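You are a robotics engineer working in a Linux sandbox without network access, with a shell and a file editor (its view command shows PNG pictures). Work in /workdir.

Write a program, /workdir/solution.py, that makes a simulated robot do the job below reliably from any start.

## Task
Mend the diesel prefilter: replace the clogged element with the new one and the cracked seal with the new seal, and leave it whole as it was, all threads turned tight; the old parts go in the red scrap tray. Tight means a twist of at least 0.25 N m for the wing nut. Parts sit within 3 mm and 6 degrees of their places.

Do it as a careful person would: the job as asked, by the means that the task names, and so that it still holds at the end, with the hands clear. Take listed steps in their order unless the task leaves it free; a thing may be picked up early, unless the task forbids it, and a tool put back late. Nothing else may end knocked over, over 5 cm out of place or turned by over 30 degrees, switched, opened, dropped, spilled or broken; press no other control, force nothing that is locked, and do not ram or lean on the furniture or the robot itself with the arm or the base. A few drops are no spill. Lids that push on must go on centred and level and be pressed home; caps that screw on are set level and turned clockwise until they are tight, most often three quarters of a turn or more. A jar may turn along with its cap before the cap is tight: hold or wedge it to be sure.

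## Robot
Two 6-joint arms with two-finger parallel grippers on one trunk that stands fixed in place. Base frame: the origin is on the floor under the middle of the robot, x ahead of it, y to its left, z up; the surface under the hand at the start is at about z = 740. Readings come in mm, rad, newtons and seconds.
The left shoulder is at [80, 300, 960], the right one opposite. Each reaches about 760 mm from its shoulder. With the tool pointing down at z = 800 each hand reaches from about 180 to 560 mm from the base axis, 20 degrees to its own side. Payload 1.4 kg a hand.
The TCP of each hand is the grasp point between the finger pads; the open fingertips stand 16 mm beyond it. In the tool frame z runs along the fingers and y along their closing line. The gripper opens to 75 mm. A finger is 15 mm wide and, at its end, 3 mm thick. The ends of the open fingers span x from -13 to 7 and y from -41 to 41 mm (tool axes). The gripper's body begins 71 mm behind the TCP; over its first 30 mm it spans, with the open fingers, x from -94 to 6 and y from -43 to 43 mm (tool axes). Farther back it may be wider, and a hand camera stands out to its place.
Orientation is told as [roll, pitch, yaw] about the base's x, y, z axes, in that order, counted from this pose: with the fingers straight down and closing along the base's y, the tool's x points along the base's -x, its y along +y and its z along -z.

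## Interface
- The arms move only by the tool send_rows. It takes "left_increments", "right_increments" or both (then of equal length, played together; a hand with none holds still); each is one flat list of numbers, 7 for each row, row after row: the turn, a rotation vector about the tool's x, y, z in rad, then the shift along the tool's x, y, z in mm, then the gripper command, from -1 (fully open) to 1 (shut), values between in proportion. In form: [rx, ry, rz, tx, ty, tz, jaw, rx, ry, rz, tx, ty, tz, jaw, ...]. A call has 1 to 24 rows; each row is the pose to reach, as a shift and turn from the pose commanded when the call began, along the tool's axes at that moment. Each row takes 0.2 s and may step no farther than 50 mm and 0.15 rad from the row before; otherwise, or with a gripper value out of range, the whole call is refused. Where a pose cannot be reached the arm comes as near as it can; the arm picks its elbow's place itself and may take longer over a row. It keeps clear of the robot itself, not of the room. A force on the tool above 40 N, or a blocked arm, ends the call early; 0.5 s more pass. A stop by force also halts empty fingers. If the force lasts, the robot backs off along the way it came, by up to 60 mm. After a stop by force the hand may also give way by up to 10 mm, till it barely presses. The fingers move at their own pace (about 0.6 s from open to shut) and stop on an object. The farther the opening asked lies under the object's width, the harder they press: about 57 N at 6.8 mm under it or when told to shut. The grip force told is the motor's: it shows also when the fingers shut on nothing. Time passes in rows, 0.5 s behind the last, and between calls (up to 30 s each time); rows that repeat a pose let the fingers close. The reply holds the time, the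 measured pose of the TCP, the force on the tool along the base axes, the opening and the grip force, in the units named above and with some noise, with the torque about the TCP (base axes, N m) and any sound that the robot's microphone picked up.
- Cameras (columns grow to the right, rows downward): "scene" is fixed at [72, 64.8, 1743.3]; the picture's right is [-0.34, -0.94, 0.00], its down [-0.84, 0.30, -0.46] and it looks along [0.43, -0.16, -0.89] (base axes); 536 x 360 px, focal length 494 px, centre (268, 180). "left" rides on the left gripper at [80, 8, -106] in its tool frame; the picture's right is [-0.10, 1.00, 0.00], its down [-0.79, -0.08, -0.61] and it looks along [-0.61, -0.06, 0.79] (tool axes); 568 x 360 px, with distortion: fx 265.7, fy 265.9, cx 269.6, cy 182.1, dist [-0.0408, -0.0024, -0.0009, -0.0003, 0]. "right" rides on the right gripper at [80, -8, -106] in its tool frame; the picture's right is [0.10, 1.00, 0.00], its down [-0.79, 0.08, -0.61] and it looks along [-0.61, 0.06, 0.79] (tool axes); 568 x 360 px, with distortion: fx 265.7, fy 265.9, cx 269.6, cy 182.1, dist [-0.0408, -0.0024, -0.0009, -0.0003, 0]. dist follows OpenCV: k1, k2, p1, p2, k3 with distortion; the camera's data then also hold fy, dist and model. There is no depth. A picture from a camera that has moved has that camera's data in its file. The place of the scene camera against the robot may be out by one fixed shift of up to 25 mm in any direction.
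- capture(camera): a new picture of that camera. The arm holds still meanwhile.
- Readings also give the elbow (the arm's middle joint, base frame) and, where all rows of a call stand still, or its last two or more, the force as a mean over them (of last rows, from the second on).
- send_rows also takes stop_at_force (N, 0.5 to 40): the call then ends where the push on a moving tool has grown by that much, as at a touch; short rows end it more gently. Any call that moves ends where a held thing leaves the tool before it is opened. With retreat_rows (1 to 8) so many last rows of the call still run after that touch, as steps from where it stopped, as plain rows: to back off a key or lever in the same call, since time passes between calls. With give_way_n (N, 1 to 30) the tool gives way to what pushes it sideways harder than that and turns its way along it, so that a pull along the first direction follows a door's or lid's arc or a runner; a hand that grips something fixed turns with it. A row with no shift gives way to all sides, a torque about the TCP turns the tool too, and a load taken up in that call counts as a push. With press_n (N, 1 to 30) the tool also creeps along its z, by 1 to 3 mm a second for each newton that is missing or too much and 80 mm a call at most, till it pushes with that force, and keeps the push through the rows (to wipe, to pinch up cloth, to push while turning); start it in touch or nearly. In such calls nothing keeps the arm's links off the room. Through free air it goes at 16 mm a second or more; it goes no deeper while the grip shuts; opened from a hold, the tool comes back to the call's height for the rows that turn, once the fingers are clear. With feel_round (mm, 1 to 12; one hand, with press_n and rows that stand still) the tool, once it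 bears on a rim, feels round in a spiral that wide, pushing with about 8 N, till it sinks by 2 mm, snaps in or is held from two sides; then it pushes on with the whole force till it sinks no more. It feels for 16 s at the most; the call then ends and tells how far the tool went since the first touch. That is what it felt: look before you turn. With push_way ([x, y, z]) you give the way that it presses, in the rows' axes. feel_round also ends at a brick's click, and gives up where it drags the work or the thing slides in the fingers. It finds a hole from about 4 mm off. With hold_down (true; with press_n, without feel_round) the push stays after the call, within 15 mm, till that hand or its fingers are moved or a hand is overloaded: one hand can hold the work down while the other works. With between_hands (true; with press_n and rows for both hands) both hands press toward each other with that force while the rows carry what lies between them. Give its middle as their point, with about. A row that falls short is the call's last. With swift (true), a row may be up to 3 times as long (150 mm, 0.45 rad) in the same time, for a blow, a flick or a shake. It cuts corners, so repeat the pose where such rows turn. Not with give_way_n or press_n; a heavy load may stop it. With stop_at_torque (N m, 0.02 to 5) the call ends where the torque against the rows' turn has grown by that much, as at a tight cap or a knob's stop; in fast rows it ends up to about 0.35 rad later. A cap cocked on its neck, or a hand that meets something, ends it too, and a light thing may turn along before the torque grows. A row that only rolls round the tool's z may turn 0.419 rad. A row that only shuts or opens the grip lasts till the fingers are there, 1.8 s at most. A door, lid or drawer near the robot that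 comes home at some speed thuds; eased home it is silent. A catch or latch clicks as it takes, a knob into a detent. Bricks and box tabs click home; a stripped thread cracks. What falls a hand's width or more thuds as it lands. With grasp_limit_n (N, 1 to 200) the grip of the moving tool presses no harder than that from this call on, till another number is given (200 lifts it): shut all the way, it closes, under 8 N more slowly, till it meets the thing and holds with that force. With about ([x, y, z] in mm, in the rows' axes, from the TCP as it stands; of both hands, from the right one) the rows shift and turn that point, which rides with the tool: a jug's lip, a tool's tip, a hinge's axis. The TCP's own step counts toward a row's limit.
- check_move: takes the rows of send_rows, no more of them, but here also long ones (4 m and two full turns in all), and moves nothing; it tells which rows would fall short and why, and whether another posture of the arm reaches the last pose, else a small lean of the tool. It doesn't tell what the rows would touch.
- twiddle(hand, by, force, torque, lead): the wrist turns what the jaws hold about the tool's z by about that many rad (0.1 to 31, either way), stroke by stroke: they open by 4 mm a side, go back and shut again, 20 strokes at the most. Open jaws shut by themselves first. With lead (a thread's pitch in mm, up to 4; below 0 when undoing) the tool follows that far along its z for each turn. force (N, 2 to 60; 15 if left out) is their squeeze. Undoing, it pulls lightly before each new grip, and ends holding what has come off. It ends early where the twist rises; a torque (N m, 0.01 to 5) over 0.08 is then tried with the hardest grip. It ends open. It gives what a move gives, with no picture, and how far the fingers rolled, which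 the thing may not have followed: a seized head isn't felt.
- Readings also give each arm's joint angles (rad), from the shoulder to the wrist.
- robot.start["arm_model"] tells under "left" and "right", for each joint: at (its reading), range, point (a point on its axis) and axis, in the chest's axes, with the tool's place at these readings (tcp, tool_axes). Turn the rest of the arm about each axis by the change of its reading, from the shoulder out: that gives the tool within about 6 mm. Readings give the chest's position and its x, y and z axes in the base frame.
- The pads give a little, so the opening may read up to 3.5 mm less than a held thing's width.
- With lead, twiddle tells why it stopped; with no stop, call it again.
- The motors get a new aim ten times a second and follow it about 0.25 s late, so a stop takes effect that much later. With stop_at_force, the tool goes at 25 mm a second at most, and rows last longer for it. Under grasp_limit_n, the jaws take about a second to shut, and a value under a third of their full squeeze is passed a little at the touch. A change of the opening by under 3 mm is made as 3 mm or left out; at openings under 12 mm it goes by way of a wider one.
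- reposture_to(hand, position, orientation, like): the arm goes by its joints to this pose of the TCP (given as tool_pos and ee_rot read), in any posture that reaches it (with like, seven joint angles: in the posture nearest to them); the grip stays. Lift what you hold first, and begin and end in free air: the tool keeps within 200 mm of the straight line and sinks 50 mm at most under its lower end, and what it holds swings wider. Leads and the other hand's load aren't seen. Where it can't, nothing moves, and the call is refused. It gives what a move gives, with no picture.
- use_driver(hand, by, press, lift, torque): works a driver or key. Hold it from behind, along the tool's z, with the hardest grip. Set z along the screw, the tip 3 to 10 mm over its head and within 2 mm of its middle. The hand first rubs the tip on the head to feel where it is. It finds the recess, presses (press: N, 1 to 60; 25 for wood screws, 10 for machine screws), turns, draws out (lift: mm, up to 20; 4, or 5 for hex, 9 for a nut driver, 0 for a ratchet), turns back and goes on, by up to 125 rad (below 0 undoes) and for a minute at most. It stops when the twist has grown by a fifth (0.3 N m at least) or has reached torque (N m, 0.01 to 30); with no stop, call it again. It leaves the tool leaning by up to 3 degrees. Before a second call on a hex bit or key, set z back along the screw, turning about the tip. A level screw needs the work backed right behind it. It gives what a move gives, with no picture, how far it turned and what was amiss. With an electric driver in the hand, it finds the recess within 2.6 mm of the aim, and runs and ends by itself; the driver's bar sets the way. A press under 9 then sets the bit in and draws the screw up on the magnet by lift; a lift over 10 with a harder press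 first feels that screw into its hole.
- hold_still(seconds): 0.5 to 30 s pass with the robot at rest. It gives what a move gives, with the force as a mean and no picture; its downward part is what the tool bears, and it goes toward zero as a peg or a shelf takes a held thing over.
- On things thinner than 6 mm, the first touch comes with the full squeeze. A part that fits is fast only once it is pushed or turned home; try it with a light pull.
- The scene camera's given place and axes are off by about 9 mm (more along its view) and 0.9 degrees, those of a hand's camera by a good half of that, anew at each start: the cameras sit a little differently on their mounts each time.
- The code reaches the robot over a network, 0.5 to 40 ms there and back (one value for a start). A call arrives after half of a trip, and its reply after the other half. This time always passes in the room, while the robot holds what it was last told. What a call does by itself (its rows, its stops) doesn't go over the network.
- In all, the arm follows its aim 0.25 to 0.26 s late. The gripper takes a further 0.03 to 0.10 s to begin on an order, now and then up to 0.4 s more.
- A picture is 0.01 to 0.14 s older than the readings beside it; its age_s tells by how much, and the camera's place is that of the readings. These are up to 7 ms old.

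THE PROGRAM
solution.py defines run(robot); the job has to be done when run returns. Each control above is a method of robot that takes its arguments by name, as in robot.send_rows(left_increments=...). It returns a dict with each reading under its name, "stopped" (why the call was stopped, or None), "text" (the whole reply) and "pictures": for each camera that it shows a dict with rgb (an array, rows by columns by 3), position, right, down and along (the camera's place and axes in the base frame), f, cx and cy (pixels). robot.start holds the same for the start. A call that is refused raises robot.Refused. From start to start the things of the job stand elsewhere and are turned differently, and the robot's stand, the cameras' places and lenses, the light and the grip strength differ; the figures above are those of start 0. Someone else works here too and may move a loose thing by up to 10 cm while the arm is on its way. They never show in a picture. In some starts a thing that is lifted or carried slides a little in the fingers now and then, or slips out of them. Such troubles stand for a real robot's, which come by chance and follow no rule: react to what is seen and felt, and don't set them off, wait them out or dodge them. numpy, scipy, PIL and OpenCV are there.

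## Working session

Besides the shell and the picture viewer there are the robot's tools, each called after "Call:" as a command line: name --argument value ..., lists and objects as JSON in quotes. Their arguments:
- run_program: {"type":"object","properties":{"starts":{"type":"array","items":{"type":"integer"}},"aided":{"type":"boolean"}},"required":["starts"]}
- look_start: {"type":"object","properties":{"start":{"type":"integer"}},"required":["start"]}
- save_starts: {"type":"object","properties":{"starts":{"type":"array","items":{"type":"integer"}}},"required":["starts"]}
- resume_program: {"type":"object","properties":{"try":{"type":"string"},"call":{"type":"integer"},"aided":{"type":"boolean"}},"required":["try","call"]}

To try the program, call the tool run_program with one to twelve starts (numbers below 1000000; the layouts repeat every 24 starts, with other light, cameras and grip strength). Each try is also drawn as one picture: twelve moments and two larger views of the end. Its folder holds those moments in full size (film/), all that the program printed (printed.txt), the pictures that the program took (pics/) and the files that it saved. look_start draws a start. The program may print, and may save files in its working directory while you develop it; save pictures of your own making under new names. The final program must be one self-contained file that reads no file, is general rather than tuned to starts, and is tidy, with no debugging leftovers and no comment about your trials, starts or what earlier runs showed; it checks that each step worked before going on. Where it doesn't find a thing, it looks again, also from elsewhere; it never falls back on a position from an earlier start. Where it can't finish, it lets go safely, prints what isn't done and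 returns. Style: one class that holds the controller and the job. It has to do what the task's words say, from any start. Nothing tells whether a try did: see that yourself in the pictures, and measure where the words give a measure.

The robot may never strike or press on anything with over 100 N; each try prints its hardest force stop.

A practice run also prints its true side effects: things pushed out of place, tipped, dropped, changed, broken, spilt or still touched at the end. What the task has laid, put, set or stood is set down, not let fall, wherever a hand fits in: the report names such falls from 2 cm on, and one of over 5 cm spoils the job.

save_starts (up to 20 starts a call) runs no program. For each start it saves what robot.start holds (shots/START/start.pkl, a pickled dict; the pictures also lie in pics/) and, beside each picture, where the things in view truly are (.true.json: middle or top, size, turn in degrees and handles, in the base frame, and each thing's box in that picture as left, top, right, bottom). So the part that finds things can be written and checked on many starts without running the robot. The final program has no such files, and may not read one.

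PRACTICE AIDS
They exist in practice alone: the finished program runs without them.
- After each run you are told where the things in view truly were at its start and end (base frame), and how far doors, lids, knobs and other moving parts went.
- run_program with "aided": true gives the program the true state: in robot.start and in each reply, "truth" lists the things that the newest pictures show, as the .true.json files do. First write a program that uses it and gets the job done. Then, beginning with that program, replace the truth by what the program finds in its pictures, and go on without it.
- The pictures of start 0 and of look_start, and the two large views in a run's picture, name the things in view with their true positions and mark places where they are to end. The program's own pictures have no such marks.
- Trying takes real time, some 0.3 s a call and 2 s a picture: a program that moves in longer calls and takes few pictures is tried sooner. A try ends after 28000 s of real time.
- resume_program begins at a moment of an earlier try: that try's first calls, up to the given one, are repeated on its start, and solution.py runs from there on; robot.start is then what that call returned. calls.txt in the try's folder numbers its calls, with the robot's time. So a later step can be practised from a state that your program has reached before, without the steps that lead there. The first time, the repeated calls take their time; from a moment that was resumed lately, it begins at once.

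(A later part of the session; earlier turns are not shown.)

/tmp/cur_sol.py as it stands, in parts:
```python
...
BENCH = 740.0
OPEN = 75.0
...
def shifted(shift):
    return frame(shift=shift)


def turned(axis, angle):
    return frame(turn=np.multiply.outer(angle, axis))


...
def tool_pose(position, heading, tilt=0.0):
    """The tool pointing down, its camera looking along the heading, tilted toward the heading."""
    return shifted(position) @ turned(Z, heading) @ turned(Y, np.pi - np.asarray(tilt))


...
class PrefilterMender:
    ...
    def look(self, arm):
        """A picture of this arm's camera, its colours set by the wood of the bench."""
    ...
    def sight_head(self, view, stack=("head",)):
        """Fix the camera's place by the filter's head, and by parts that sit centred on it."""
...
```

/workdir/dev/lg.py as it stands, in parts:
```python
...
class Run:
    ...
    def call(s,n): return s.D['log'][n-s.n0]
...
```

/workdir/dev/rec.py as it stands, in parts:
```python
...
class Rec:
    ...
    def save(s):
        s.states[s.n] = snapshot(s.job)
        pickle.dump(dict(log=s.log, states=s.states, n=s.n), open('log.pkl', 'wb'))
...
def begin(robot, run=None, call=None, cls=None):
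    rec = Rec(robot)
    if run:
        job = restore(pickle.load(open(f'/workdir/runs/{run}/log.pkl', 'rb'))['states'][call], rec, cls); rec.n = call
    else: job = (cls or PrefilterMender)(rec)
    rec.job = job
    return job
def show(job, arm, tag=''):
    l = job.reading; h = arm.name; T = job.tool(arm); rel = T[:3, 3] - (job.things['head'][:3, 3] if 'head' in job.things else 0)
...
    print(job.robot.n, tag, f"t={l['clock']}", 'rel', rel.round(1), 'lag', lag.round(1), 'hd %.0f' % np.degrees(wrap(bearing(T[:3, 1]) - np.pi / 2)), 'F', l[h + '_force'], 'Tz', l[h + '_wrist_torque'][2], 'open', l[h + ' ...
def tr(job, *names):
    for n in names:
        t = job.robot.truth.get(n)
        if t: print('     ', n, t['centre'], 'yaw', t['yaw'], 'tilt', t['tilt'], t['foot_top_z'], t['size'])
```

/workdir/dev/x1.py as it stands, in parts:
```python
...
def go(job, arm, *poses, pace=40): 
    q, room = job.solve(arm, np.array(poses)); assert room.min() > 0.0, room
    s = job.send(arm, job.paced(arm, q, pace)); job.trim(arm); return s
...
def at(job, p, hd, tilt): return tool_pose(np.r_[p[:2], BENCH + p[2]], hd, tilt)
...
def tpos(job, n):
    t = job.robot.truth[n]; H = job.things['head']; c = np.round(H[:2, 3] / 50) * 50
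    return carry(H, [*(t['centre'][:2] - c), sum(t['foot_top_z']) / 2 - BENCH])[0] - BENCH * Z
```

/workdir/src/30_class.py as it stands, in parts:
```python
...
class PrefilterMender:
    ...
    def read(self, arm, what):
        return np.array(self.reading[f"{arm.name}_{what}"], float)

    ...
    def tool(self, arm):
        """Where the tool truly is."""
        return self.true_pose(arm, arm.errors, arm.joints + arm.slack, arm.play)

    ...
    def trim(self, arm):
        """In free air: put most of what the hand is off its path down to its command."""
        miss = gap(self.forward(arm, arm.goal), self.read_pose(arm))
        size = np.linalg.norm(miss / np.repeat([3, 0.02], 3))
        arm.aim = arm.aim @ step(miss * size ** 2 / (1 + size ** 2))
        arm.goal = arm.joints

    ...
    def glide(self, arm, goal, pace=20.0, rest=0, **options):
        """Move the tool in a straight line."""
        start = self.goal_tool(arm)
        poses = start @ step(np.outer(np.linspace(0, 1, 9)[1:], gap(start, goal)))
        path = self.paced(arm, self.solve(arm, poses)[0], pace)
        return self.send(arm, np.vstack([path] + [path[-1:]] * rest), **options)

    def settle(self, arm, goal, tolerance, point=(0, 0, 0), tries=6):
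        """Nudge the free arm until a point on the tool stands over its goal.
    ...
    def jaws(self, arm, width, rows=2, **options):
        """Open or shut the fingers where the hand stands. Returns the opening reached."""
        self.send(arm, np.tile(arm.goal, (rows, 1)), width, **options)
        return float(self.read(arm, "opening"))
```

```bash
cd /workdir && cat dev/mk dev/rec.py dev/x1.py dev/e7.py dev/e9.py dev/e10.py dev/lg.py dev/mont.py
```

```text
#!/bin/bash
cd /workdir; cat src/[1-8]*.py dev/rec.py $(for f in "$@"; do echo dev/$f; done) > solution.py; python3 -m py_compile solution.py

# ---- development only
import pickle, time, copy, traceback, os
np.set_printoptions(precision=2, suppress=True, linewidth=170)
class Rec:
    def __init__(s, robot):
        s.r = robot; s.start = robot.start; s.Refused = robot.Refused; s.log = [('start', {}, robot.start)]; s.n = 0; s.truth = {}; s.job = None; s.states = {}
        s.take(robot.start)
    def take(s, o):
        for t in o.get('truth') or []: s.truth[t['name']] = t
    def __getattr__(s, name):
        def f(**k):
            if s.job is not None: s.states[s.n] = snapshot(s.job)
            o = getattr(s.r, name)(**k); s.n += 1; s.log.append((name, k, o)); s.take(o); return o
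        return f
    def save(s):
        s.states[s.n] = snapshot(s.job)
        pickle.dump(dict(log=s.log, states=s.states, n=s.n), open('log.pkl', 'wb'))
def snapshot(job):
    d = {k: copy.copy(v) for k, v in vars(job).items() if k not in ('robot', 'reading', 'arms', 'random')}
    d['arms'] = [SimpleNamespace(**{k: copy.copy(v) if isinstance(v, (list, dict)) else v for k, v in vars(a).items()}) for a in job.arms]
    d['reading'] = job.reading; d['random'] = copy.deepcopy(job.random)
    return d
def restore(state, robot, cls=None):
    job = object.__new__(cls or PrefilterMender); vars(job).update(copy.deepcopy(state)); job.robot = robot
    for a in job.arms:
        if not hasattr(a, 'goal'): a.goal = a.joints
    return job
def begin(robot, run=None, call=None, cls=None):
    rec = Rec(robot)
    if run:
        job = restore(pickle.load(open(f'/workdir/runs/{run}/log.pkl', 'rb'))['states'][call], rec, cls); rec.n = call
    else: job = (cls or PrefilterMender)(rec)
    rec.job = job
    return job
def show(job, arm, tag=''):
    l = job.reading; h = arm.name; T = job.tool(arm); rel = T[:3, 3] - (job.things['head'][:3, 3] if 'head' in job.things else 0)
    extra = [x for x in l['text'].split('\n') if not x.startswith(('left_', 'right_', 'chest', 'left joints', 'right joints', 'clock', 'stopped', 'stops so'))]
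    lag = job.goal_tool(arm)[:3, 3] - T[:3, 3]
    print(job.robot.n, tag, f"t={l['clock']}", 'rel', rel.round(1), 'lag', lag.round(1), 'hd %.0f' % np.degrees(wrap(bearing(T[:3, 1]) - np.pi / 2)), 'F', l[h + '_force'], 'Tz', l[h + '_wrist_torque'][2], 'open', l[h + '_opening'], l[h + '_finger_force'], (l['stopped'] or '')[:110], extra or '')
def tr(job, *names):
    for n in names:
        t = job.robot.truth.get(n)
        if t: print('     ', n, t['centre'], 'yaw', t['yaw'], 'tilt', t['tilt'], t['foot_top_z'], t['size'])
def setup(job, arms=None, n=6):
    views = []
    for arm in job.arms:
        job.glide(arm, shifted(Z * 50) @ job.tool(arm), 35)
        job.send(arm, job.paced(arm, job.solve(arm, tool_pose([300, arm.side * 190, 1060], -arm.side * 0.75, 0.3))[0], 40)); job.jaws(arm, OPEN, 1)
        v = job.look(arm); t = time.time(); job.sight_fingers(v); t1 = time.time(); m, pose = job.find_head(v); views.append((m, pose, v))
        print(arm.name, 'fingers', len(arm.finger_sightings), arm.errors[MOUNT][:3], 'head %.2f' % m, pose[:3, 3], 'times %.1f %.1f' % (t1 - t, time.time() - t1))
    m, pose, _ = max(views, key=lambda x: x[0])
    job.things['head'] = frame(Z * bearing(pose[:3, 0]), [*pose[:2, 3], BENCH])
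    for k in ('bowl', 'nut'): job.things[k] = job.seat(k)
    for m, _, v in views: print(job.sight_head(v, ('head', 'bowl')))
    for arm in job.arms: job.send(arm, job.paced(arm, job.solve(arm, tool_pose([270, arm.side * 440, 1000], arm.side * .3, 0.2))[0], 45))
    H = job.things['head'][:3, 3]
    for arm in arms or job.arms:
        az = bearing(H - arm.shoulder)
        for yaw, tilt, back, up in [(0, .4, 50, 260), (0, .75, 100, 200), (1.0, .35, 30, 230), (1.6, 0, -10, 200), (0, .15, 0, 200), (-1.0, .35, 30, 230), (-1.6, 0, -10, 200)][:n + 1]:
            for extra in np.arange(0, .8, .1):
                T = shifted(H + 80 * Z) @ turned(Z, az) @ turned(Y, -extra) @ turned(Z, yaw) @ tool_pose([-back, 0, up - 80 + 60 * extra], 0, tilt)
                q, room = job.solve(arm, T)
                if room > .1: break
            job.send(arm, job.paced(arm, q, 40)); job.jaws(arm, OPEN, 1)
            v = job.look(arm); before = job.tool(arm); t = time.time(); job.sight_fingers(v); ok = job.sight_head(v, ('head', 'bowl'))
            print(arm.name, yaw, 'extra %.1f' % extra, ok, len(arm.finger_sightings), 'jump', job.tool(arm)[:3, 3] - before[:3, 3], np.degrees(gap(before, job.tool(arm))[3:]), 'slack', np.degrees(arm.slack), '%.2fs' % (time.time() - t))
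        print((arm.errors / ERROR_SIZES).reshape(5, 6))
        job.send(arm, job.paced(arm, job.solve(arm, [tool_pose(H + [-80, arm.side * 60, 260], az, .3), tool_pose([270, arm.side * 440, 1000], arm.side * .3, 0.2)])[0], 45))
def go(job, arm, *poses, pace=40): 
    q, room = job.solve(arm, np.array(poses)); assert room.min() > 0.0, room
    s = job.send(arm, job.paced(arm, q, pace)); job.trim(arm); return s
def sweep(job, arm, by, rise=0, **k):
    H = job.things['head']; T = job.goal_tool(arm); f = np.linspace(0, 1, int(abs(by) / .1) + 2)[1:]
    P = H @ frame(np.outer(f * by, Z), np.outer(f * rise, Z)) @ np.linalg.inv(H) @ T
    q, room = job.solve(arm, P); assert room.min() > 0, room
    return job.send(arm, q, **k)
def at(job, p, hd, tilt): return tool_pose(np.r_[p[:2], BENCH + p[2]], hd, tilt)
def views(job, arm, p, hd, tag, head=False, opts=((0, .1, 0, 35), (0, .6, 45, 25), (1.2, .3, 25, 40))):
    for yaw, tilt, back, up in opts:
        T = shifted(np.r_[p[:2], BENCH + p[2]]) @ turned(Z, hd + yaw) @ tool_pose([-back, 0, up], 0, tilt)
        job.glide(arm, T, 35, rest=1); v = job.look(arm); print(job.robot.n, 'view', tag, job.sight_head(v) if head else '')
def tpos(job, n):
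    t = job.robot.truth[n]; H = job.things['head']; c = np.round(H[:2, 3] / 50) * 50
    return carry(H, [*(t['centre'][:2] - c), sum(t['foot_top_z']) / 2 - BENCH])[0] - BENCH * Z
def run(robot):
    job = begin(robot, '006_start16', 54)
    try:
        R, L = job.arms; HP = job.things['head']; H = HP[:3, 3]; h = H[:2]
        go(job, L, tool_pose(H + [-40, 190, 170], -1.35, 0.7))
        T = HP @ tool_pose([0, 0, 205], 0, 0.2)
        go(job, R, shifted([-50, -50, 20]) @ T, T); job.jaws(R, OPEN, 1)
        print(job.sight_head(job.look(R), ('head', 'bowl')))
        hd = 0; az = .5
        job.width = 60
        job.glide(R, HP @ tool_pose([0, 0, 168], hd, .2), 10); job.jaws(R, 56)
        def rows(hds, z): return job.solve(R, HP @ tool_pose([0, 0, z], np.array(hds), .2))[0]
        for i in range(14):
            z = 168 + .625 * i
            hds = np.r_[[hd] * 3, np.linspace(hd, az + 1.57, 11)[1:], [az + 1.57] * 2, np.linspace(az + 1.57, az - 1.57, 10)[1:]]
            w = [56] + [41] * 13 + [56] * 10
            if i == 13: hds = hds[:14]; w = w[:14]
            job.send(R, rows(hds, z), w, swift=True); show(job, R, 'stroke'); hd = az - 1.57
            if i in (0, 1, 2, 6, 11, 12, 13): job.look(L); tr(job, 'wing nut')
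        job.glide(R, shifted(Z * 35) @ job.goal_tool(R)); show(job, R, 'pull'); job.look(R); tr(job, 'wing nut')
        del job.things['nut']
        go(job, R, at(job, [300, -40, 205], 1.0, .2)); job.glide(R, at(job, [300, -40, 35], 1.0, .2), 35); job.look(R); tr(job, 'wing nut')
        job.glide(R, at(job, [300, -40, 16], 1.0, .2), 6); show(job, R, 'nut down'); job.jaws(R, OPEN); job.glide(R, at(job, [300, -40, 70], 1.0, .2)); views(job, R, [300, -40, 23], 1.0, 'nut'); tr(job, 'wing nut')
        # bowl
        go(job, R, at(job, [300, -60, 220], az, .3), at(job, [*h, 210], az, .3)); job.jaws(R, OPEN, 1); job.sight_head(job.look(R), ('head', 'bowl'))
        job.glide(R, at(job, [*h, 130], az, .3), 15); show(job, R, 'at bowl'); job.jaws(R, 0, grasp_limit_n=25); show(job, R, 'shut'); job.look(R); job.look(L)
        del job.things['bowl']
        for z in (140, 155, 250): job.glide(R, at(job, [*h, z], az, .3), 10); show(job, R, 'bowl up'); job.look(R); job.look(L); tr(job, 'filter bowl', 'element collar')
        go(job, R, at(job, [270, -190, 250], az, .3)); job.glide(R, at(job, [270, -190, 90], az, .3), 35); job.glide(R, at(job, [270, -190, 70], az, .3), 6); show(job, R, 'bowl down')
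        job.jaws(R, OPEN); job.glide(R, at(job, [270, -190, 140], az, .3)); views(job, R, [270, -190, 92], az, 'bowl'); tr(job, 'filter bowl')
        go(job, R, at(job, [300, -150, 220], az, .3), at(job, [*h, 210], az, .3)); views(job, R, [*h, 161], az, 'collar on', True); job.look(L)
        # collar
        job.glide(R, at(job, [*h, 190], az, .3), 25); job.glide(R, at(job, [*h, 143], az, .3), 10); show(job, R, 'at collar'); job.jaws(R, 0, grasp_limit_n=20); show(job, R, 'shut'); job.look(R); job.look(L)
        for z in (153, 168, 215): job.glide(R, at(job, [*h, z], az, .3), 10); show(job, R, 'collar up'); job.look(R); job.look(L); tr(job, 'element collar', 'clogged element')
        go(job, R, at(job, [290, -115, 215], az, .3)); job.glide(R, at(job, [290, -115, 40], az, .3), 35); job.glide(R, at(job, [290, -115, 17], az, .3), 6); show(job, R, 'collar down')
        job.jaws(R, 55); job.glide(R, at(job, [290, -115, 60], az, .3)); job.jaws(R, OPEN); views(job, R, [290, -115, 25], az, 'collar', opts=((0, .1, 0, 35), (0, .6, 45, 25), (-.7, .3, 25, 40))); tr(job, 'element collar')
        go(job, R, at(job, [300, -110, 220], az, .3), at(job, [*h, 210], az, .3)); views(job, R, [*h, 161], az, 'element on', True); job.look(L)
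        # element
        job.glide(R, at(job, [*h, 190], az, .3), 25); job.glide(R, at(job, [*h, 112], az, .3), 10); show(job, R, 'at element'); job.jaws(R, 0, grasp_limit_n=20); show(job, R, 'shut'); job.look(R); job.look(L)
        for z in (122, 137, 160, 230): job.glide(R, at(job, [*h, z], az, .3), 10); show(job, R, 'element up'); job.look(R); job.look(L); tr(job, 'clogged element')
        go(job, R, at(job, [470, -240, 230], 0, .3)); job.glide(R, at(job, [470, -240, 70], 0, .3), 35); job.glide(R, at(job, [470, -240, 45], 0, .3), 6); show(job, R, 'element down')
        job.jaws(R, OPEN); job.glide(R, at(job, [470, -240, 110], 0, .3)); views(job, R, [470, -240, 60], 0, 'old element', opts=((0, .1, 0, 35), (0, .6, 45, 25))); tr(job, 'clogged element')
        go(job, R, at(job, [420, -220, 220], az, .3), at(job, [*h, 210], az, .3)); views(job, R, [*h, 161], az, 'seal on', True, opts=((0, .1, 0, 35), (0, .4, 45, 0), (0, .3, 50, -70), (0, .3, 50, 35), (1.2, -.2, 0, 40))); job.look(L)
    finally: job.robot.save()
def run(robot):
    job = begin(robot, '013_start16', 196)
    try:
        R, L = job.arms; HP = job.things['head']; H = HP[:3, 3]; h = H[:2]; az = .5
        hd = .2; t = -.12; p = tpos(job, 'cracked seal'); job.jaws(R, OPEN)
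        go(job, L, tool_pose(H + [-20, 290, 170], -1.45, 0.7))
        job.glide(R, at(job, [*p[:2], 190], hd, 0), 20, rest=1); job.look(R); job.glide(R, at(job, [*p[:2], 110], hd, t), 20, rest=1); job.look(R)
        job.glide(R, at(job, [*p[:2], 64], hd, t), 10); job.jaws(R, 54.5); show(job, R, 'shut 54.5'); job.look(R)
        for z in (140, 160, 175, 190, 200): job.glide(R, at(job, [*p[:2], z], hd, 0), 15, rest=2); show(job, R, 'up'); job.look(R); tr(job, 'cracked seal')
        hd = 2.3
        go(job, R, at(job, [330, 30, 190], hd, 0)); job.glide(R, at(job, [330, 30, 40], hd, t), 35); job.look(R); job.glide(R, at(job, [330, 30, 24], hd, t), 6); show(job, R, 'seal down')
        job.jaws(R, OPEN); job.glide(R, at(job, [330, 30, 70], hd, 0)); job.look(R); tr(job, 'cracked seal')
        p = tpos(job, 'new seal'); hd = np.radians(-73 + 180 - 20)
        go(job, R, at(job, [330, -30, 220], hd, 0), at(job, [*p[:2], 220], hd, 0)); job.glide(R, at(job, [*p[:2], 70], hd, t), 35, rest=1); job.look(R)
        go(job, L, tool_pose(H + [-40, 190, 170], -1.35, 0.7))
        job.glide(R, at(job, [*p[:2], 22], hd, t), 10); job.settle(R, at(job, [*p[:2], 22], hd, t), 1); show(job, R, 'at new'); job.look(R)
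        job.jaws(R, 54.5); show(job, R, 'shut'); job.look(R); tr(job, 'new seal', 'seal rest')
        job.glide(R, at(job, [*p[:2], 200], hd, t), 25); show(job, R, 'up')
        def over(name, hd, t, z):
            go(job, R, at(job, [*h, z], hd, t)); job.jaws(R, R.width, 1); job.look(R); job.look(L); show(job, R, 'over'); tr(job, name)
            d = tpos(job, name)[:2] - job.tool(R)[:2, 3]; job.settle(R, at(job, [*(h - d), z], hd, t), .7); return h - d
        hd = az + 1.3; g = over('new seal', hd, t, 190)
        for z in (80, 70, 64, 58, 52, 46, 40, 30): job.glide(R, at(job, [*g, z], hd, t), 10, rest=2); show(job, R, 'seal down'); job.look(R); tr(job, 'new seal')
        job.glide(R, at(job, [*g, job.tool(R)[2, 3] - BENCH], hd, t)); job.jaws(R, OPEN); job.glide(R, at(job, [*h, 105], hd, t)); job.look(R); job.look(L); tr(job, 'new seal')
        job.glide(R, at(job, [*h, 200], hd, t))
        def mount(name, zg, hd0, hd, t, seat, force=20):
            p = tpos(job, name)
            go(job, R, shifted(Z * (BENCH + 215 - job.tool(R)[2, 3])) @ job.tool(R), at(job, [*p[:2], 220], hd0, t)); job.glide(R, at(job, [*p[:2], zg + 60], hd0, t), 35, rest=1); job.look(R); p = tpos(job, name)
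            job.glide(R, at(job, [*p[:2], zg], hd0, t), 15); job.jaws(R, 0, grasp_limit_n=force); show(job, R, 'got ' + name); job.look(R); tr(job, name)
            job.glide(R, at(job, [*p[:2], zg + 175], hd0, t), 35)
            g = over(name, hd, t, zg + 170)
            for z in (zg + 152, zg + seat + 16, zg + seat - 6):
                if z <= zg + 152: job.glide(R, at(job, [*g, z], hd, t), 8, rest=2); show(job, R, 'down'); job.look(R); job.look(L); tr(job, name)
            if name != 'wing nut': job.glide(R, job.tool(R)); job.jaws(R, OPEN); job.glide(R, at(job, [*h, 200], hd, t)); job.look(R); tr(job, name)
        mount('new element', 52, .5, az, .3, 63)
        mount('element collar', 25, -.5, az, .3, 123)
        mount('filter bowl', 78, az, az, .3, 56)
    finally: job.robot.save()
def run(robot):
    job = begin(robot, '012_start16', 176)
    try:
        R, L = job.arms; HP = job.things['head']; H = HP[:3, 3]; h = H[:2]; az = .5
        hd = az + 1.3; t = -.25
        def wall(p, z, b, lean=.65): return shifted([*p[:2], BENCH + z]) @ turned(Z, b) @ shifted(-25.7 * X) @ turned(Y, -lean) @ tool_pose([0, 0, 12.5], np.pi / 2)
        go(job, L, tool_pose(H + [40, 260, 150], -1.7, 0.7))
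        job.glide(R, at(job, [*h, 60], hd, t), 10); job.settle(R, at(job, [*h, 60], hd, t), 1)
        job.jaws(R, 0, grasp_limit_n=40); T0 = job.tool(R); job.glide(R, shifted(Z * 30) @ T0, 15)
        job.settle(R, shifted(17 * Z) @ T0, .6); job.glide(R, shifted(11 * Z) @ T0); job.jaws(R, OPEN); job.look(R); tr(job, 'cracked seal')
        job.glide(R, at(job, [*h, 190], hd, t), 30); job.jaws(R, 15); go(job, R, wall(h, 180, az)); job.glide(R, wall(h, 90, az), 30); job.trim(R); print(job.sight_head(job.look(R)))
        W = wall(h, 63.3, az); job.settle(R, W @ shifted(-12 * Z), .7); show(job, R, 'above')
        job.glide(R, W, 5); show(job, R, 'down'); job.look(R); job.jaws(R, 0, grasp_limit_n=25); show(job, R, 'wall'); job.look(R); job.look(L); tr(job, 'cracked seal')
        for z in (90, 185): job.glide(R, wall(h, z, az), 15); show(job, R, 'up'); job.look(R); job.look(L); tr(job, 'cracked seal')
        p = [500, -340]; go(job, R, wall(p, 180, -.5)); job.glide(R, wall(p, 30, -.5), 35); job.look(R); tr(job, 'cracked seal'); job.glide(R, wall(p, 8, -.5), 10); show(job, R, 'seal down')
        job.jaws(R, 15); job.glide(R, wall(p, 8, -.5) @ shifted(-20 * Z)); job.glide(R, wall(p, 160, -.5), 35); job.look(R); tr(job, 'cracked seal')
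        p = tpos(job, 'new seal')[:2]; b = .75; W = wall(p, 15, b)
        go(job, R, wall(p, 160, b)); job.glide(R, W @ shifted(-20 * Z), 35); job.settle(R, W @ shifted(-20 * Z), 1); job.look(R); job.glide(R, W, 8); job.look(R); job.jaws(R, 0); show(job, R, 'new wall'); job.look(R); tr(job, 'new seal', 'seal rest')
        job.glide(R, wall(p, 185, b), 35); go(job, R, wall(h, 185, az)); job.look(R); tr(job, 'new seal')
        if job.read(R, 'opening') < 2: return
        job.glide(R, wall(h, 80, az), 20); job.trim(R); job.look(R); tr(job, 'new seal')
        d = tpos(job, 'new seal') + BENCH * Z - (job.tool(R) @ np.linalg.inv(wall([0, 0], -BENCH, az)))[:3, 3]; print(d); p = h - d[:2]
        job.settle(R, wall(p, 70 - d[2], az), .6); job.glide(R, wall(p, 61 - d[2], az), 5); show(job, R, 'laid'); job.look(R); tr(job, 'new seal')
        job.jaws(R, 13); job.glide(R, job.tool(R) @ shifted(-25 * Z)); job.look(R); tr(job, 'new seal'); job.glide(R, wall(h, 180, az), 35); job.jaws(R, OPEN); go(job, R, at(job, [*h, 195], hd, t)); job.glide(R, at(job, [*h, 95], hd, t)); job.trim(R); job.look(R); job.look(L); tr(job, 'new seal')
        job.glide(R, at(job, [*h, 70], hd, t), 10); job.settle(R, at(job, [*h, 70], hd, t), .7); job.jaws(R, 0, grasp_limit_n=40); show(job, R, 'diam')
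        for z in (62, 54, 46, 38): job.glide(R, at(job, [*h, z], hd, t), 10, rest=2); show(job, R, 'press'); job.look(R); tr(job, 'new seal')
        job.glide(R, job.tool(R)); job.jaws(R, OPEN); job.glide(R, at(job, [*h, 105], hd, t)); job.look(R); job.look(L); tr(job, 'new seal'); job.glide(R, at(job, [*h, 200], hd, t))
    finally: job.robot.save()
import sys,pickle,glob; sys.path.insert(0,'/workdir/dev')
src=''.join(open(f).read() for f in sorted(glob.glob('/workdir/src/[1-8]*.py')))+open('/workdir/dev/rec.py').read()
open('/tmp/cur_sol.py','w').write(src); sys.path.insert(0,'/tmp')
from cur_sol import *
from mont import mont
class Run:
    def __init__(s,name):
        s.D=pickle.load(open(glob.glob(f'/workdir/runs/{name}*/log.pkl')[0],'rb')); s.n0=s.D['n']-len(s.D['log'])+1
    def call(s,n): return s.D['log'][n-s.n0]
    def job(s,n): return restore(s.D['states'][n],None)
    def caps(s): return [n for n in range(s.n0+1,s.D['n']+1) if s.call(n)[0]=='capture']
    def truth(s,n):
        t={}
        for m in range(s.n0,n+1):
            for x in s.call(m)[2].get('truth') or []: t[x['name']]=x
        return t
    def view(s,n,after=True):
        j=s.job(n if after else n-1); name,k,o=s.call(n); j.robot=SimpleNamespace(capture=lambda **k:o)
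        return j,j.look(j.arms[HANDS.index(k['camera'])])
def up(v,s): return cv2.resize(np.clip(np.asarray(v.lens['rgb'],np.float32)*v.arm.gain,0,255).astype(np.uint8),None,fx=s,fy=s,interpolation=cv2.INTER_CUBIC)
def px(j,v,P): return j.project(v,carry(np.linalg.inv(j.camera(v)),P))
def dots(im,uv,s,col=(0,255,0),r=1):
    for u in np.atleast_2d(uv):
        if np.all(np.abs(u)<2000): cv2.circle(im,tuple(np.round(((u+.5)*s-.5)*16).astype(int).tolist()),int(r*16),col,-1,cv2.LINE_AA,4)
def crop(im,c,s,w,h=None,tag=None):
    h=h or w; c=np.ravel(c)
    M=np.float32([[1,0,-round(c[0]*s-w/2)],[0,1,-round(c[1]*s-h/2)]]); im=np.ascontiguousarray(cv2.warpAffine(im,M,(w,h))[::-1,::-1])
    if tag is not None: cv2.putText(im,str(tag),(3,13),0,.45,(0,0,0),3); cv2.putText(im,str(tag),(3,13),0,.45,(255,255,0),1)
    return im
def sheet(ims,cols=4): mont(ims,'/tmp/m.png',cols,rot=False)
def ray(j,v,uv):
    p=v.lens; K=np.array([[p['f'],0,p['cx']-.5],[0,p['fy'],p['cy']-.5],[0,0,1]])
    n=cv2.undistortPoints(np.asarray(uv,float).reshape(-1,1,2),K,np.array(p['dist'],float)).reshape(-1,2); C=j.camera(v)
    return C[:3,3],np.c_[n,np.ones(len(n))]@C[:3,:3].T
def rectify(j,v,origin,ex,ey,w,h,s):
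    g=grid(np.arange(h*s),np.arange(w*s)); P=np.asarray(origin,float)+np.outer(g[:,1]/s,ex)+np.outer(g[:,0]/s,ey)
    return cv2.remap(up(v,1),np.float32(px(j,v,P)).reshape(int(h*s),int(w*s),2),None,cv2.INTER_CUBIC)
import sys
from PIL import Image, ImageDraw
def mont(files,out,cols=3,scale=1.0,rot=True,crop=None):
    ims=[]
    for f in files:
        im=Image.open(f).convert('RGB') if isinstance(f,str) else Image.fromarray(f)
        if crop: im=im.crop(crop)
        if rot and not (isinstance(f,str) and 'scene' in f): im=im.rotate(180)
        im=im.resize((int(im.width*scale),int(im.height*scale)),Image.BICUBIC)
        if isinstance(f,str):
            d=ImageDraw.Draw(im); t='/'.join(f.split('/')[-3:]); d.rectangle((0,0,6*len(t)+4,12),fill='black'); d.text((2,0),t,fill='yellow')
        ims.append(im)
    w=max(i.width for i in ims);h=max(i.height for i in ims)
    cols=min(cols,len(ims))
    W=Image.new('RGB',(w*cols,h*((len(ims)+cols-1)//cols)))
    for i,im in enumerate(ims): W.paste(im,((i%cols)*w,(i//cols)*h))
    W.save(out)
if __name__=='__main__':
    import argparse
    a=argparse.ArgumentParser(); a.add_argument('f',nargs='+'); a.add_argument('-c',type=int,default=3); a.add_argument('-s',type=float,default=1); a.add_argument('-o',default='/tmp/m.png'); a.add_argument('-r',action='store_true'); a.add_argument('--crop')
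    a=a.parse_args(); mont(a.f,a.o,a.c,a.s,a.r,tuple(map(int,a.crop.split(','))) if a.crop else None)
```

```bash
cd /workdir && tail -30 runs/021_start16/printed.txt; tail -20 runs/021_start16/calls.txt; ls shots | head -30; ls shots/16 shots/16/pics; cat shots/16/pics/*right*.true.json | head -80
```

```text
      cracked seal [400.0, -101.0, 804.0] yaw -90.0 tilt 1 [800.0, 807.0] [58.0, 58.0, 6.0]
True
194 above t=268.8 rel [-35.5 -18.9  82.8] lag [ 0.2 -1.2 -0.5] hd 119 F [3.2, 1.9, -0.3] Tz 0.06 open 14.9 0.2  
195 down t=269.9 rel [-29.4 -15.1  73.4] lag [-0.4 -0.1 -0.3] hd 119 F [-2.1, -0.6, 1.5] Tz 0.03 open 14.9 0.1  
197 wall t=271.3 rel [-27.8 -14.2  74.1] lag [-2.1 -0.9 -1. ] hd 119 F [-2.8, 0.2, 1.6] Tz -0.02 open 7.8 39.0  
      cracked seal [400.0, -99.0, 805.0] yaw -87.0 tilt 5 [798.0, 811.0] [58.0, 58.0, 6.0]
200 up t=272.3 rel [-28.4 -16.4 100.8] lag [-1.   0.9 -1. ] hd 119 F [-0.7, 0.3, -2.6] Tz -0.05 open 7.8 38.5  
      cracked seal [400.0, -101.0, 831.0] yaw -87.0 tilt 5 [825.0, 837.0] [58.0, 58.0, 6.0]
203 up t=274.3 rel [-28.6 -15.2 195.7] lag [-0.6 -0.7 -0.7] hd 119 F [-1.2, -1.2, -2.7] Tz 0.04 open 7.8 39.2  
      cracked seal [401.0, -100.0, 926.0] yaw -87.0 tilt 5 [920.0, 932.0] [58.0, 58.0, 6.0]
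      cracked seal [513.0, -352.0, 776.0] yaw -144.0 tilt 4 [770.0, 782.0] [58.0, 58.0, 6.0]
209 seal down t=279.6 rel [  93.7 -239.7   44.5] lag [-20.7   2.1 -26.8] hd 58 F [-4.4, -1.5, 10.5] Tz 0.26 open 7.8 38.1  
      cracked seal [521.0, -351.0, 743.0] yaw -146.0 tilt 0 [740.0, 746.0] [58.0, 58.0, 6.0]
Traceback (most recent call last):
  File "solution.py", line 850, in run
    go(job, R, wall(p, 160, b)); job.glide(R, W @ shifted(-20 * Z), 35); job.settle(R, W @ shifted(-20 * Z), 1); job.look(R); job.glide(R, W, 8); job.look(R); job.jaws(R, 0); show(job, R, 'new wall'); job.look(R); tr(job, 'new seal', 'seal rest')
    ~~^^^^^^^^^^^^^^^^^^^^^^^^^
  File "solution.py", line 818, in go
    q, room = job.solve(arm, np.array(poses)); assert room.min() > 0.0, room
                                                      ^^^^^^^^^^^^^^^^
AssertionError: [-0.35]
194 268.8 s send_rows
195 269.9 s send_rows
196 269.9 s capture
197 271.3 s send_rows
198 271.3 s capture
199 271.4 s capture
200 272.3 s send_rows
201 272.3 s capture
202 272.4 s capture
203 274.3 s send_rows
204 274.4 s capture
205 274.4 s capture
206 276.8 s send_rows
207 278.4 s send_rows
208 278.4 s capture
209 279.6 s send_rows
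210 280.5 s send_rows
211 281.4 s send_rows
212 282.8 s send_rows
213 282.8 s capture
0
1
10
11
12
13
14
15
16
17
18
19
2
20
21
22
23
3
4
5
6
7
8
9
shots/16:
pics
start.pkl

shots/16/pics:
000_left.json
000_left.png
000_left.true.json
000_right.json
000_right.png
000_right.true.json
000_scene.json
000_scene.png
000_scene.true.json
{"time_s": 0.0, "things": [{"name": "new seal", "centre": [362.0, -267.0, 755.0], "size": [58.0, 58.0, 6.0], "yaw": -73.0, "tilt": 0, "foot_top_z": [752.0, 758.0], "box": [283, 7, 357, 86]}, {"name": "new element", "centre": [391.0, -376.0, 770.0], "size": [41.0, 41.0, 60.0], "yaw": 51.0, "tilt": 0, "foot_top_z": [740.0, 800.0], "box": [140, 40, 213, 113]}, {"name": "element collar", "centre": [400.0, -100.0, 872.0], "size": [34.0, 34.0, 19.0], "yaw": -90.0, "tilt": 0, "foot_top_z": [863.0, 882.0], "box": [547, 175, 579, 212]}, {"name": "filter bowl", "centre": [400.0, -100.0, 842.0], "size": [56.0, 56.0, 92.0], "yaw": -90.0, "tilt": 0, "foot_top_z": [796.0, 888.0], "box": [474, 109, 578, 253]}, {"name": "wing nut", "centre": [400.0, -100.0, 899.0], "size": [46.0, 19.0, 23.0], "yaw": -90.0, "tilt": 0, "foot_top_z": [888.0, 911.0]}, {"name": "clogged element", "centre": [400.0, -100.0, 833.0], "size": [41.0, 41.0, 60.0], "yaw": -90.0, "tilt": 0, "foot_top_z": [803.0, 863.0], "box": [488, 122, 579, 215]}, {"name": "cracked seal", "centre": [400.0, -100.0, 793.0], "size": [58.0, 58.0, 6.0], "yaw": -90.0, "tilt": 0, "foot_top_z": [790.0, 796.0], "box": [469, 104, 545, 168]}, {"name": "scrap", "top": [400.0, 170.0, 744.0], "size": [184.0, 124.0], "yaw": -90.0}, {"name": "seal rest", "centre": [362.0, -267.0, 746.0], "size": [80.0, 32.0, 12.0], "yaw": -73.0, "tilt": 0, "foot_top_z": [740.0, 752.0], "box": [268, 15, 370, 76]}, {"name": "red scrap tray",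 "centre": [400.0, 170.0, 755.0], "size": [190.0, 130.0, 30.0], "yaw": -90.0, "tilt": 0, "foot_top_z": [740.0, 770.0]}, {"name": "leaflet", "centre": [626.0, 26.0, 873.0], "size": [420.0, 193.0, 265.0], "yaw": -86.0, "tilt": 0, "foot_top_z": [740.0, 1005.0], "box": [316, 209, 579, 386]}]}
```

View /workdir/start0/pics/000_scene.png

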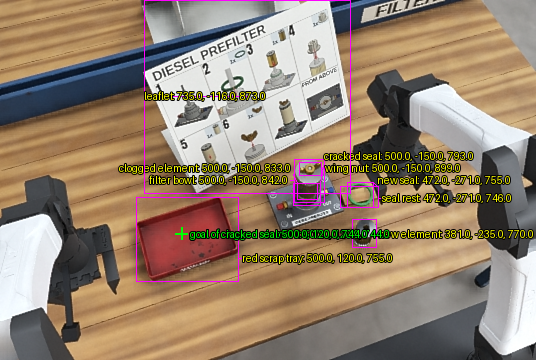

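```bash
cd /workdir && cat > /tmp/a.py <<'E'
import json,glob
for s in range(24):
    T={}
    for f in glob.glob(f'shots/{s}/pics/*.true.json'):
        for t in json.load(open(f))['things']: T[t['name']]=t
    g=lambda n:(T[n].get('centre') or T[n].get('top'))[:2] if n in T else None
    print(s,'F',g('filter bowl'),'el',g('new element'),'seal',g('new seal'),T['seal rest']['yaw'] if 'seal rest' in T else None,'tray',g('red scrap tray'),'leaf',g('leaflet'),T['leaflet']['yaw'], set(T)-{'new seal','new element','element collar','filter bowl','wing nut','clogged element','cracked seal','scrap','seal rest','red scrap tray','leaflet'} or '')
E
python3 /tmp/a.py
```

```text
0 F [500.0, -150.0] el [381.0, -235.0] seal [472.0, -271.0] -96.0 tray [500.0, 120.0] leaf [735.0, -116.0] -79.0 
1 F [400.0, -50.0] el [442.0, -158.0] seal [419.0, -300.0] -125.0 tray [400.0, 220.0] leaf [666.0, -55.0] -91.0 
2 F [450.0, 50.0] el [475.0, 150.0] seal [486.0, -179.0] -99.0 tray [450.0, 320.0] leaf [675.0, 84.0] -102.0 
3 F [400.0, -100.0] el [286.0, -176.0] seal [270.0, -262.0] -112.0 tray [400.0, 170.0] leaf [652.0, -167.0] -74.0 
4 F [400.0, -100.0] el [356.0, -201.0] seal [246.0, -221.0] -63.0 tray [400.0, 170.0] leaf [689.0, 24.0] -98.0 
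5 F [450.0, -150.0] el [473.0, -279.0] seal [394.0, -293.0] -56.0 tray [450.0, 120.0] leaf [647.0, -279.0] -82.0 
6 F [400.0, -150.0] el [426.0, -324.0] seal [303.0, -242.0] -121.0 tray [400.0, 120.0] leaf [677.0, -70.0] -93.0 
7 F [450.0, -150.0] el [537.0, -311.0] seal [263.0, -232.0] -75.0 tray [450.0, 120.0] leaf [721.0, -115.0] -91.0 
8 F [450.0, -50.0] el [544.0, -343.0] seal [288.0, -197.0] -93.0 tray [450.0, 220.0] leaf [744.0, 29.0] -100.0 
9 F [450.0, -50.0] el [321.0, -71.0] seal [272.0, -164.0] -69.0 tray [450.0, 220.0] leaf [698.0, 33.0] -105.0 
10 F [350.0, -150.0] el [440.0, -109.0] seal [266.0, -325.0] -100.0 tray [350.0, 120.0] leaf [624.0, -110.0] -97.0 
11 F [500.0, -150.0] el [406.0, -264.0] seal [490.0, -374.0] -72.0 tray [500.0, 120.0] leaf [708.0, -65.0] -99.0 
12 F [400.0, -150.0] el [504.0, -156.0] seal [456.0, -384.0] -124.0 tray [400.0, 120.0] leaf [683.0, -221.0] -90.0 
13 F [400.0, 50.0] el [225.0, -47.0] seal [286.0, -172.0] -57.0 tray [400.0, 320.0] leaf [597.0, 75.0] -84.0 
14 F [450.0, 50.0] el [521.0, 61.0] seal [273.0, -70.0] -122.0 tray [450.0, 320.0] leaf [720.0, 34.0] -109.0 
15 F [400.0, 50.0] el [306.0, -49.0] seal [350.0, -163.0] -80.0 tray [400.0, 320.0] leaf [673.0, 10.0] -86.0 
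16 F [400.0, -100.0] el [391.0, -376.0] seal [362.0, -267.0] -73.0 tray [400.0, 170.0] leaf [626.0, 26.0] -86.0 
17 F [450.0, 50.0] el [476.0, -238.0] seal [458.0, -102.0] -60.0 tray [450.0, 320.0] leaf [672.0, 172.0] -94.0 
18 F [400.0, -100.0] el [485.0, -180.0] seal [325.0, -272.0] -82.0 tray [400.0, 170.0] leaf [688.0, 8.0] -93.0 
19 F [350.0, -100.0] el [434.0, -241.0] seal [260.0, -319.0] -128.0 tray [350.0, 170.0] leaf [625.0, -68.0] -76.0 
20 F [400.0, 50.0] el [482.0, -78.0] seal [401.0, -141.0] -78.0 tray [400.0, 320.0] leaf [677.0, 72.0] -94.0 
21 F [450.0, -50.0] el [521.0, -103.0] seal [323.0, -180.0] -51.0 tray [450.0, 220.0] leaf [673.0, -9.0] -87.0 
22 F [400.0, 50.0] el [386.0, -62.0] seal [299.0, -80.0] -85.0 tray [400.0, 320.0] leaf [670.0, -60.0] -81.0 
23 F [400.0, -50.0] el [529.0, -236.0] seal [434.0, -236.0] -71.0 tray [400.0, 220.0] leaf [697.0, -74.0] -100.0 
```

```bash
cd /workdir && cat > dev/e11.py <<'E'
def run(robot):
    job = begin(robot, '021_start16', 213)
    try:
        R, L = job.arms; HP = job.things['head']; H = HP[:3, 3]; h = H[:2]; az = .5
        hd = az + 1.3; t = -.25
        def wall(p, z, b, lean=.65): return shifted([*p[:2], BENCH + z]) @ turned(Z, b) @ shifted(-25.7 * X) @ turned(Y, -lean) @ tool_pose([0, 0, 11.5], np.pi / 2)
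        job.glide(R, at(job, [330, -267, 160], 0, .1), 35); job.look(R)
        p = tpos(job, 'new seal')[:2]; b = .3; W = wall(p, 15, b)
        go(job, R, wall(p, 160, b)); job.glide(R, W @ shifted(-20 * Z), 35); job.settle(R, W @ shifted(-20 * Z), 1); job.look(R); job.glide(R, W, 8); job.look(R); job.jaws(R, 0); show(job, R, 'new wall'); job.look(R); tr(job, 'new seal', 'seal rest')
        job.glide(R, wall(p, 185, b), 35); go(job, R, wall(h, 185, az)); job.look(R); tr(job, 'new seal')
        if job.read(R, 'opening') < 2: return
        job.glide(R, wall(h, 80, az), 20); job.trim(R); job.look(R); tr(job, 'new seal')
        d = tpos(job, 'new seal') + BENCH * Z - (job.tool(R) @ np.linalg.inv(wall([0, 0], -BENCH, az)))[:3, 3]; print(d); p = h - d[:2]
        job.settle(R, wall(p, 70 - d[2], az), .6); job.glide(R, wall(p, 61 - d[2], az), 5); show(job, R, 'laid'); job.look(R); tr(job, 'new seal')
        job.jaws(R, 13); job.glide(R, job.tool(R) @ shifted(-25 * Z)); job.look(R); tr(job, 'new seal'); job.glide(R, wall(h, 180, az), 35); job.jaws(R, OPEN); go(job, R, at(job, [*h, 195], hd, t)); job.glide(R, at(job, [*h, 95], hd, t)); job.trim(R); job.look(R); job.look(L); tr(job, 'new seal')
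        print(job.sight_head(job.look(R)))
        job.jaws(R, 49); P = shifted([*h, BENCH + 72]) @ tool_pose([0, 0, 0], hd, t) @ shifted([1, 0, -16]); job.settle(R, P, .6, point=(-1, 0, 16)); show(job, R, 'above')
        for z in (64, 58, 50, 42, 34, 26, 18): job.glide(R, shifted((z - 72) * Z) @ P, 10, rest=2); show(job, R, 'press'); job.look(R); tr(job, 'new seal')
        job.glide(R, P); job.jaws(R, OPEN); job.glide(R, at(job, [*h, 105], hd, t)); job.look(R); job.look(L); tr(job, 'new seal'); job.glide(R, at(job, [*h, 200], hd, t))
    finally: job.robot.save()
E
dev/mk x1.py e11.py
```

```text
(no output)
```

Call:
resume_program --try "021_start16" --call 213 --aided true

```text
start 16: the program ran to its end; ended at 301 s after 18 calls; force stops 2, the hardest at 104 N; side effects: none; picture: runs/022_start16/film.png
truly, at the start (base frame, mm): new seal middle [362.0, -267.0, 755.0], turned -73.0 degrees; new element middle [391.0, -376.0, 770.0], turned 51.0 degrees; element collar middle [400.0, -100.0, 872.0], turned -90.0 degrees; filter bowl middle [400.0, -100.0, 842.0], turned -90.0 degrees; wing nut middle [400.0, -100.0, 899.0], turned -90.0 degrees; clogged element middle [400.0, -100.0, 833.0], turned -90.0 degrees; cracked seal middle [400.0, -100.0, 793.0], turned -90.0 degrees; scrap top [400.0, 170.0, 744.0], turned -90.0 degrees; seal rest middle [362.0, -267.0, 746.0], turned -73.0 degrees; red scrap tray middle [400.0, 170.0, 755.0], turned -90.0 degrees; leaflet middle [626.0, 26.0, 873.0], turned -86.0 degrees
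truly, at the end (base frame, mm): new seal middle [362.0, -267.0, 755.0], turned -73.0 degrees; new element middle [391.0, -376.0, 770.0], turned 51.0 degrees; element collar middle [301.0, -76.0, 749.0], turned -96.0 degrees; filter bowl middle [312.0, -118.0, 786.0], turned -52.0 degrees; wing nut middle [297.0, -48.0, 752.0], turned 150.0 degrees; clogged element middle [488.0, -239.0, 770.0], turned -114.0 degrees; cracked seal middle [521.0, -351.0, 743.0], turned -146.0 degrees; scrap top [400.0, 170.0, 744.0], turned -90.0 degrees; red scrap tray middle [400.0, 170.0, 755.0], turned -90.0 degrees; seal rest middle [362.0, -267.0, 746.0], turned -73.0 degrees; leaflet middle [626.0, 26.0, 873.0], turned -86.0 degrees
227 new wall t=298.2 rel [ -50.3 -174.4   71.6] lag [5.5 1.  6.6] hd 108 F [-5.9, -5.5, 27.9] Tz 0.57 open 0.0 0.1  
      new seal [362.0, -267.0, 755.0] yaw -73.0 tilt 0 [752.0, 758.0] [58.0, 58.0, 6.0]
      seal rest [362.0, -267.0, 746.0] yaw -73.0 tilt 0 [740.0, 752.0] [80.0, 32.0, 12.0]
      new seal [362.0, -267.0, 755.0] yaw -73.0 tilt 0 [752.0, 758.0] [58.0, 58.0, 6.0]
```

```bash
cd /workdir && sed -i 's/lean=.65): return/lean=.15): return/; s/\[0, 0, 11.5\]/[0, 0, 12]/; s/job.glide(R, at(job, \[330, -267, 160\], 0, .1), 35)/job.glide(R, at(job, [350, -267, 160], 0, .1), 35)/; s/job.glide(R, W @ shifted(-20 \* Z), 35)/job.glide(R, W @ shifted(-20 * Z), 20)/' dev/e11.py && dev/mk x1.py e11.py
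```

```text
(no output)
```

Call:
resume_program --try "021_start16" --call 213 --aided true

```text
start 16: the program ran to its end; ended at 302 s after 18 calls; force stops 1, the hardest at 47 N; side effects: none; picture: runs/023_start16/film.png
truly, at the start (base frame, mm): new seal middle [362.0, -267.0, 755.0], turned -73.0 degrees; new element middle [391.0, -376.0, 770.0], turned 51.0 degrees; element collar middle [400.0, -100.0, 872.0], turned -90.0 degrees; filter bowl middle [400.0, -100.0, 842.0], turned -90.0 degrees; wing nut middle [400.0, -100.0, 899.0], turned -90.0 degrees; clogged element middle [400.0, -100.0, 833.0], turned -90.0 degrees; cracked seal middle [400.0, -100.0, 793.0], turned -90.0 degrees; scrap top [400.0, 170.0, 744.0], turned -90.0 degrees; seal rest middle [362.0, -267.0, 746.0], turned -73.0 degrees; red scrap tray middle [400.0, 170.0, 755.0], turned -90.0 degrees; leaflet middle [626.0, 26.0, 873.0], turned -86.0 degrees
truly, at the end (base frame, mm): new seal middle [359.0, -268.0, 755.0], turned -74.0 degrees; new element middle [391.0, -376.0, 770.0], turned 51.0 degrees; element collar middle [303.0, -130.0, 749.0], turned -106.0 degrees; filter bowl middle [210.0, -226.0, 768.0], turned -80.0 degrees; wing nut middle [298.0, -58.0, 752.0], turned 142.0 degrees; clogged element middle [488.0, -239.0, 770.0], turned -114.0 degrees; cracked seal middle [521.0, -351.0, 743.0], turned -146.0 degrees; scrap top [400.0, 170.0, 744.0], turned -90.0 degrees; red scrap tray middle [400.0, 170.0, 755.0], turned -90.0 degrees; seal rest middle [362.0, -267.0, 746.0], turned -73.0 degrees; leaflet middle [626.0, 26.0, 873.0], turned -86.0 degrees
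227 new wall t=299.2 rel [ -54.7 -172.7   28.6] lag [-13.2  -1.1  -1.5] hd 107 F [0.2, -0.1, 4.1] Tz -0.04 open 0.0 25.3  
      new seal [361.0, -267.0, 755.0] yaw -73.0 tilt 0 [752.0, 758.0] [58.0, 58.0, 6.0]
      seal rest [362.0, -267.0, 746.0] yaw -73.0 tilt 0 [740.0, 752.0] [80.0, 32.0, 12.0]
      new seal [359.0, -268.0, 755.0] yaw -74.0 tilt 0 [752.0, 758.0] [58.0, 58.0, 6.0]
```

```bash
cd /workdir && sed -i 's/tool_pose(\[0, 0, 12\], np.pi \/ 2)/turned(Z, -np.pi \/ 2) @ tool_pose([0, 0, 0], 0, -.25) @ shifted([1, 0, -12])/' dev/e11.py && dev/mk x1.py e11.py
```

```text
(no output)
```

Call:
resume_program --try "021_start16" --call 213 --aided true

```text
start 16: the program ran to its end; ended at 298 s after 13 calls; force stops 0; side effects: none; picture: runs/024_start16/film.png
truly, at the start (base frame, mm): new seal middle [362.0, -267.0, 755.0], turned -73.0 degrees; new element middle [391.0, -376.0, 770.0], turned 51.0 degrees; element collar middle [400.0, -100.0, 872.0], turned -90.0 degrees; filter bowl middle [400.0, -100.0, 842.0], turned -90.0 degrees; wing nut middle [400.0, -100.0, 899.0], turned -90.0 degrees; clogged element middle [400.0, -100.0, 833.0], turned -90.0 degrees; cracked seal middle [400.0, -100.0, 793.0], turned -90.0 degrees; scrap top [400.0, 170.0, 744.0], turned -90.0 degrees; seal rest middle [362.0, -267.0, 746.0], turned -73.0 degrees; red scrap tray middle [400.0, 170.0, 755.0], turned -90.0 degrees; leaflet middle [626.0, 26.0, 873.0], turned -86.0 degrees
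truly, at the end (base frame, mm): new seal middle [363.0, -268.0, 755.0], turned -83.0 degrees; new element middle [392.0, -376.0, 770.0], turned 51.0 degrees; element collar middle [303.0, -130.0, 749.0], turned -106.0 degrees; filter bowl middle [258.0, -210.0, 786.0], turned -77.0 degrees; wing nut middle [298.0, -58.0, 752.0], turned 142.0 degrees; clogged element middle [488.0, -239.0, 770.0], turned -114.0 degrees; cracked seal middle [521.0, -351.0, 743.0], turned -146.0 degrees; scrap top [400.0, 170.0, 744.0], turned -90.0 degrees; red scrap tray middle [400.0, 170.0, 755.0], turned -90.0 degrees; leaflet middle [626.0, 26.0, 873.0], turned -86.0 degrees; seal rest middle [363.0, -267.0, 746.0], turned -73.0 degrees
222 new wall t=294.3 rel [ -63.1 -176.7   32.4] lag [-5.  -0.4 -5.7] hd -73 F [-1.2, -0.6, 6.2] Tz -0.08 open 4.5 24.1  
      new seal [368.0, -269.0, 760.0] yaw -83.0 tilt 14 [749.0, 772.0] [58.0, 58.0, 6.0]
      seal rest [363.0, -267.0, 746.0] yaw -73.0 tilt 0 [740.0, 752.0] [80.0, 32.0, 12.0]
      new seal [363.0, -268.0, 755.0] yaw -83.0 tilt 0 [752.0, 758.0] [58.0, 58.0, 6.0]
```

```bash
cd /workdir && cat runs/024_start16/printed.txt | cut -c1-250; ls runs/024_start16/pics | tail -12; python3 dev/mont.py $(ls runs/024_start16/pics/*right.png | tail -5) -c 3 -s .7 -r; python3 - <<'E'
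import sys; sys.path.insert(0,'dev')
from lg import *
r=Run('024')
for n in range(214,227):
    c=r.call(n); o=c[2]
    if c[0]!='capture': print(n,o['right_tool_pos'],o['right_opening'],o['right_finger_force'],o['right_force'],o['stopped'])
E
```

```text
222 new wall t=294.3 rel [ -63.1 -176.7   32.4] lag [-5.  -0.4 -5.7] hd -73 F [-1.2, -0.6, 6.2] Tz -0.08 open 4.5 24.1  
      new seal [368.0, -269.0, 760.0] yaw -83.0 tilt 14 [749.0, 772.0] [58.0, 58.0, 6.0]
      seal rest [363.0, -267.0, 746.0] yaw -73.0 tilt 0 [740.0, 752.0] [80.0, 32.0, 12.0]
      new seal [363.0, -268.0, 755.0] yaw -83.0 tilt 0 [752.0, 758.0] [58.0, 58.0, 6.0]
252_right.json
252_right.png
254_right.json
254_right.png
258_right.json
258_right.png
260_right.json
260_right.png
262_right.json
262_right.png
266_right.json
266_right.png
214 [358.3, -280.9, 897.7] 14.7 0.1 [0.8, 0.3, 0.1] None
216 [339.5, -276.7, 912.3] 14.7 0.1 [5.0, -0.8, -0.4] None
217 [336.1, -284.6, 784.7] 14.7 0.1 [3.7, -1.5, -1.0] None
218 [338.0, -284.7, 784.8] 14.7 0.1 [-0.2, 0.3, -0.6] None
220 [340.3, -279.6, 770.9] 14.7 0.0 [-1.9, -0.7, 7.1] None
222 [343.1, -278.7, 772.4] 4.5 24.1 [-1.2, -0.6, 6.2] None
224 [341.6, -276.8, 906.2] 0.0 44.3 [0.3, -0.9, -0.4] stopped in row 5 (right hand): the held thing left the tool; the commanded pose is now the measured one
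225 [378.5, -114.7, 937.7] 0.0 44.2 [-5.5, -0.9, -2.8] None
```

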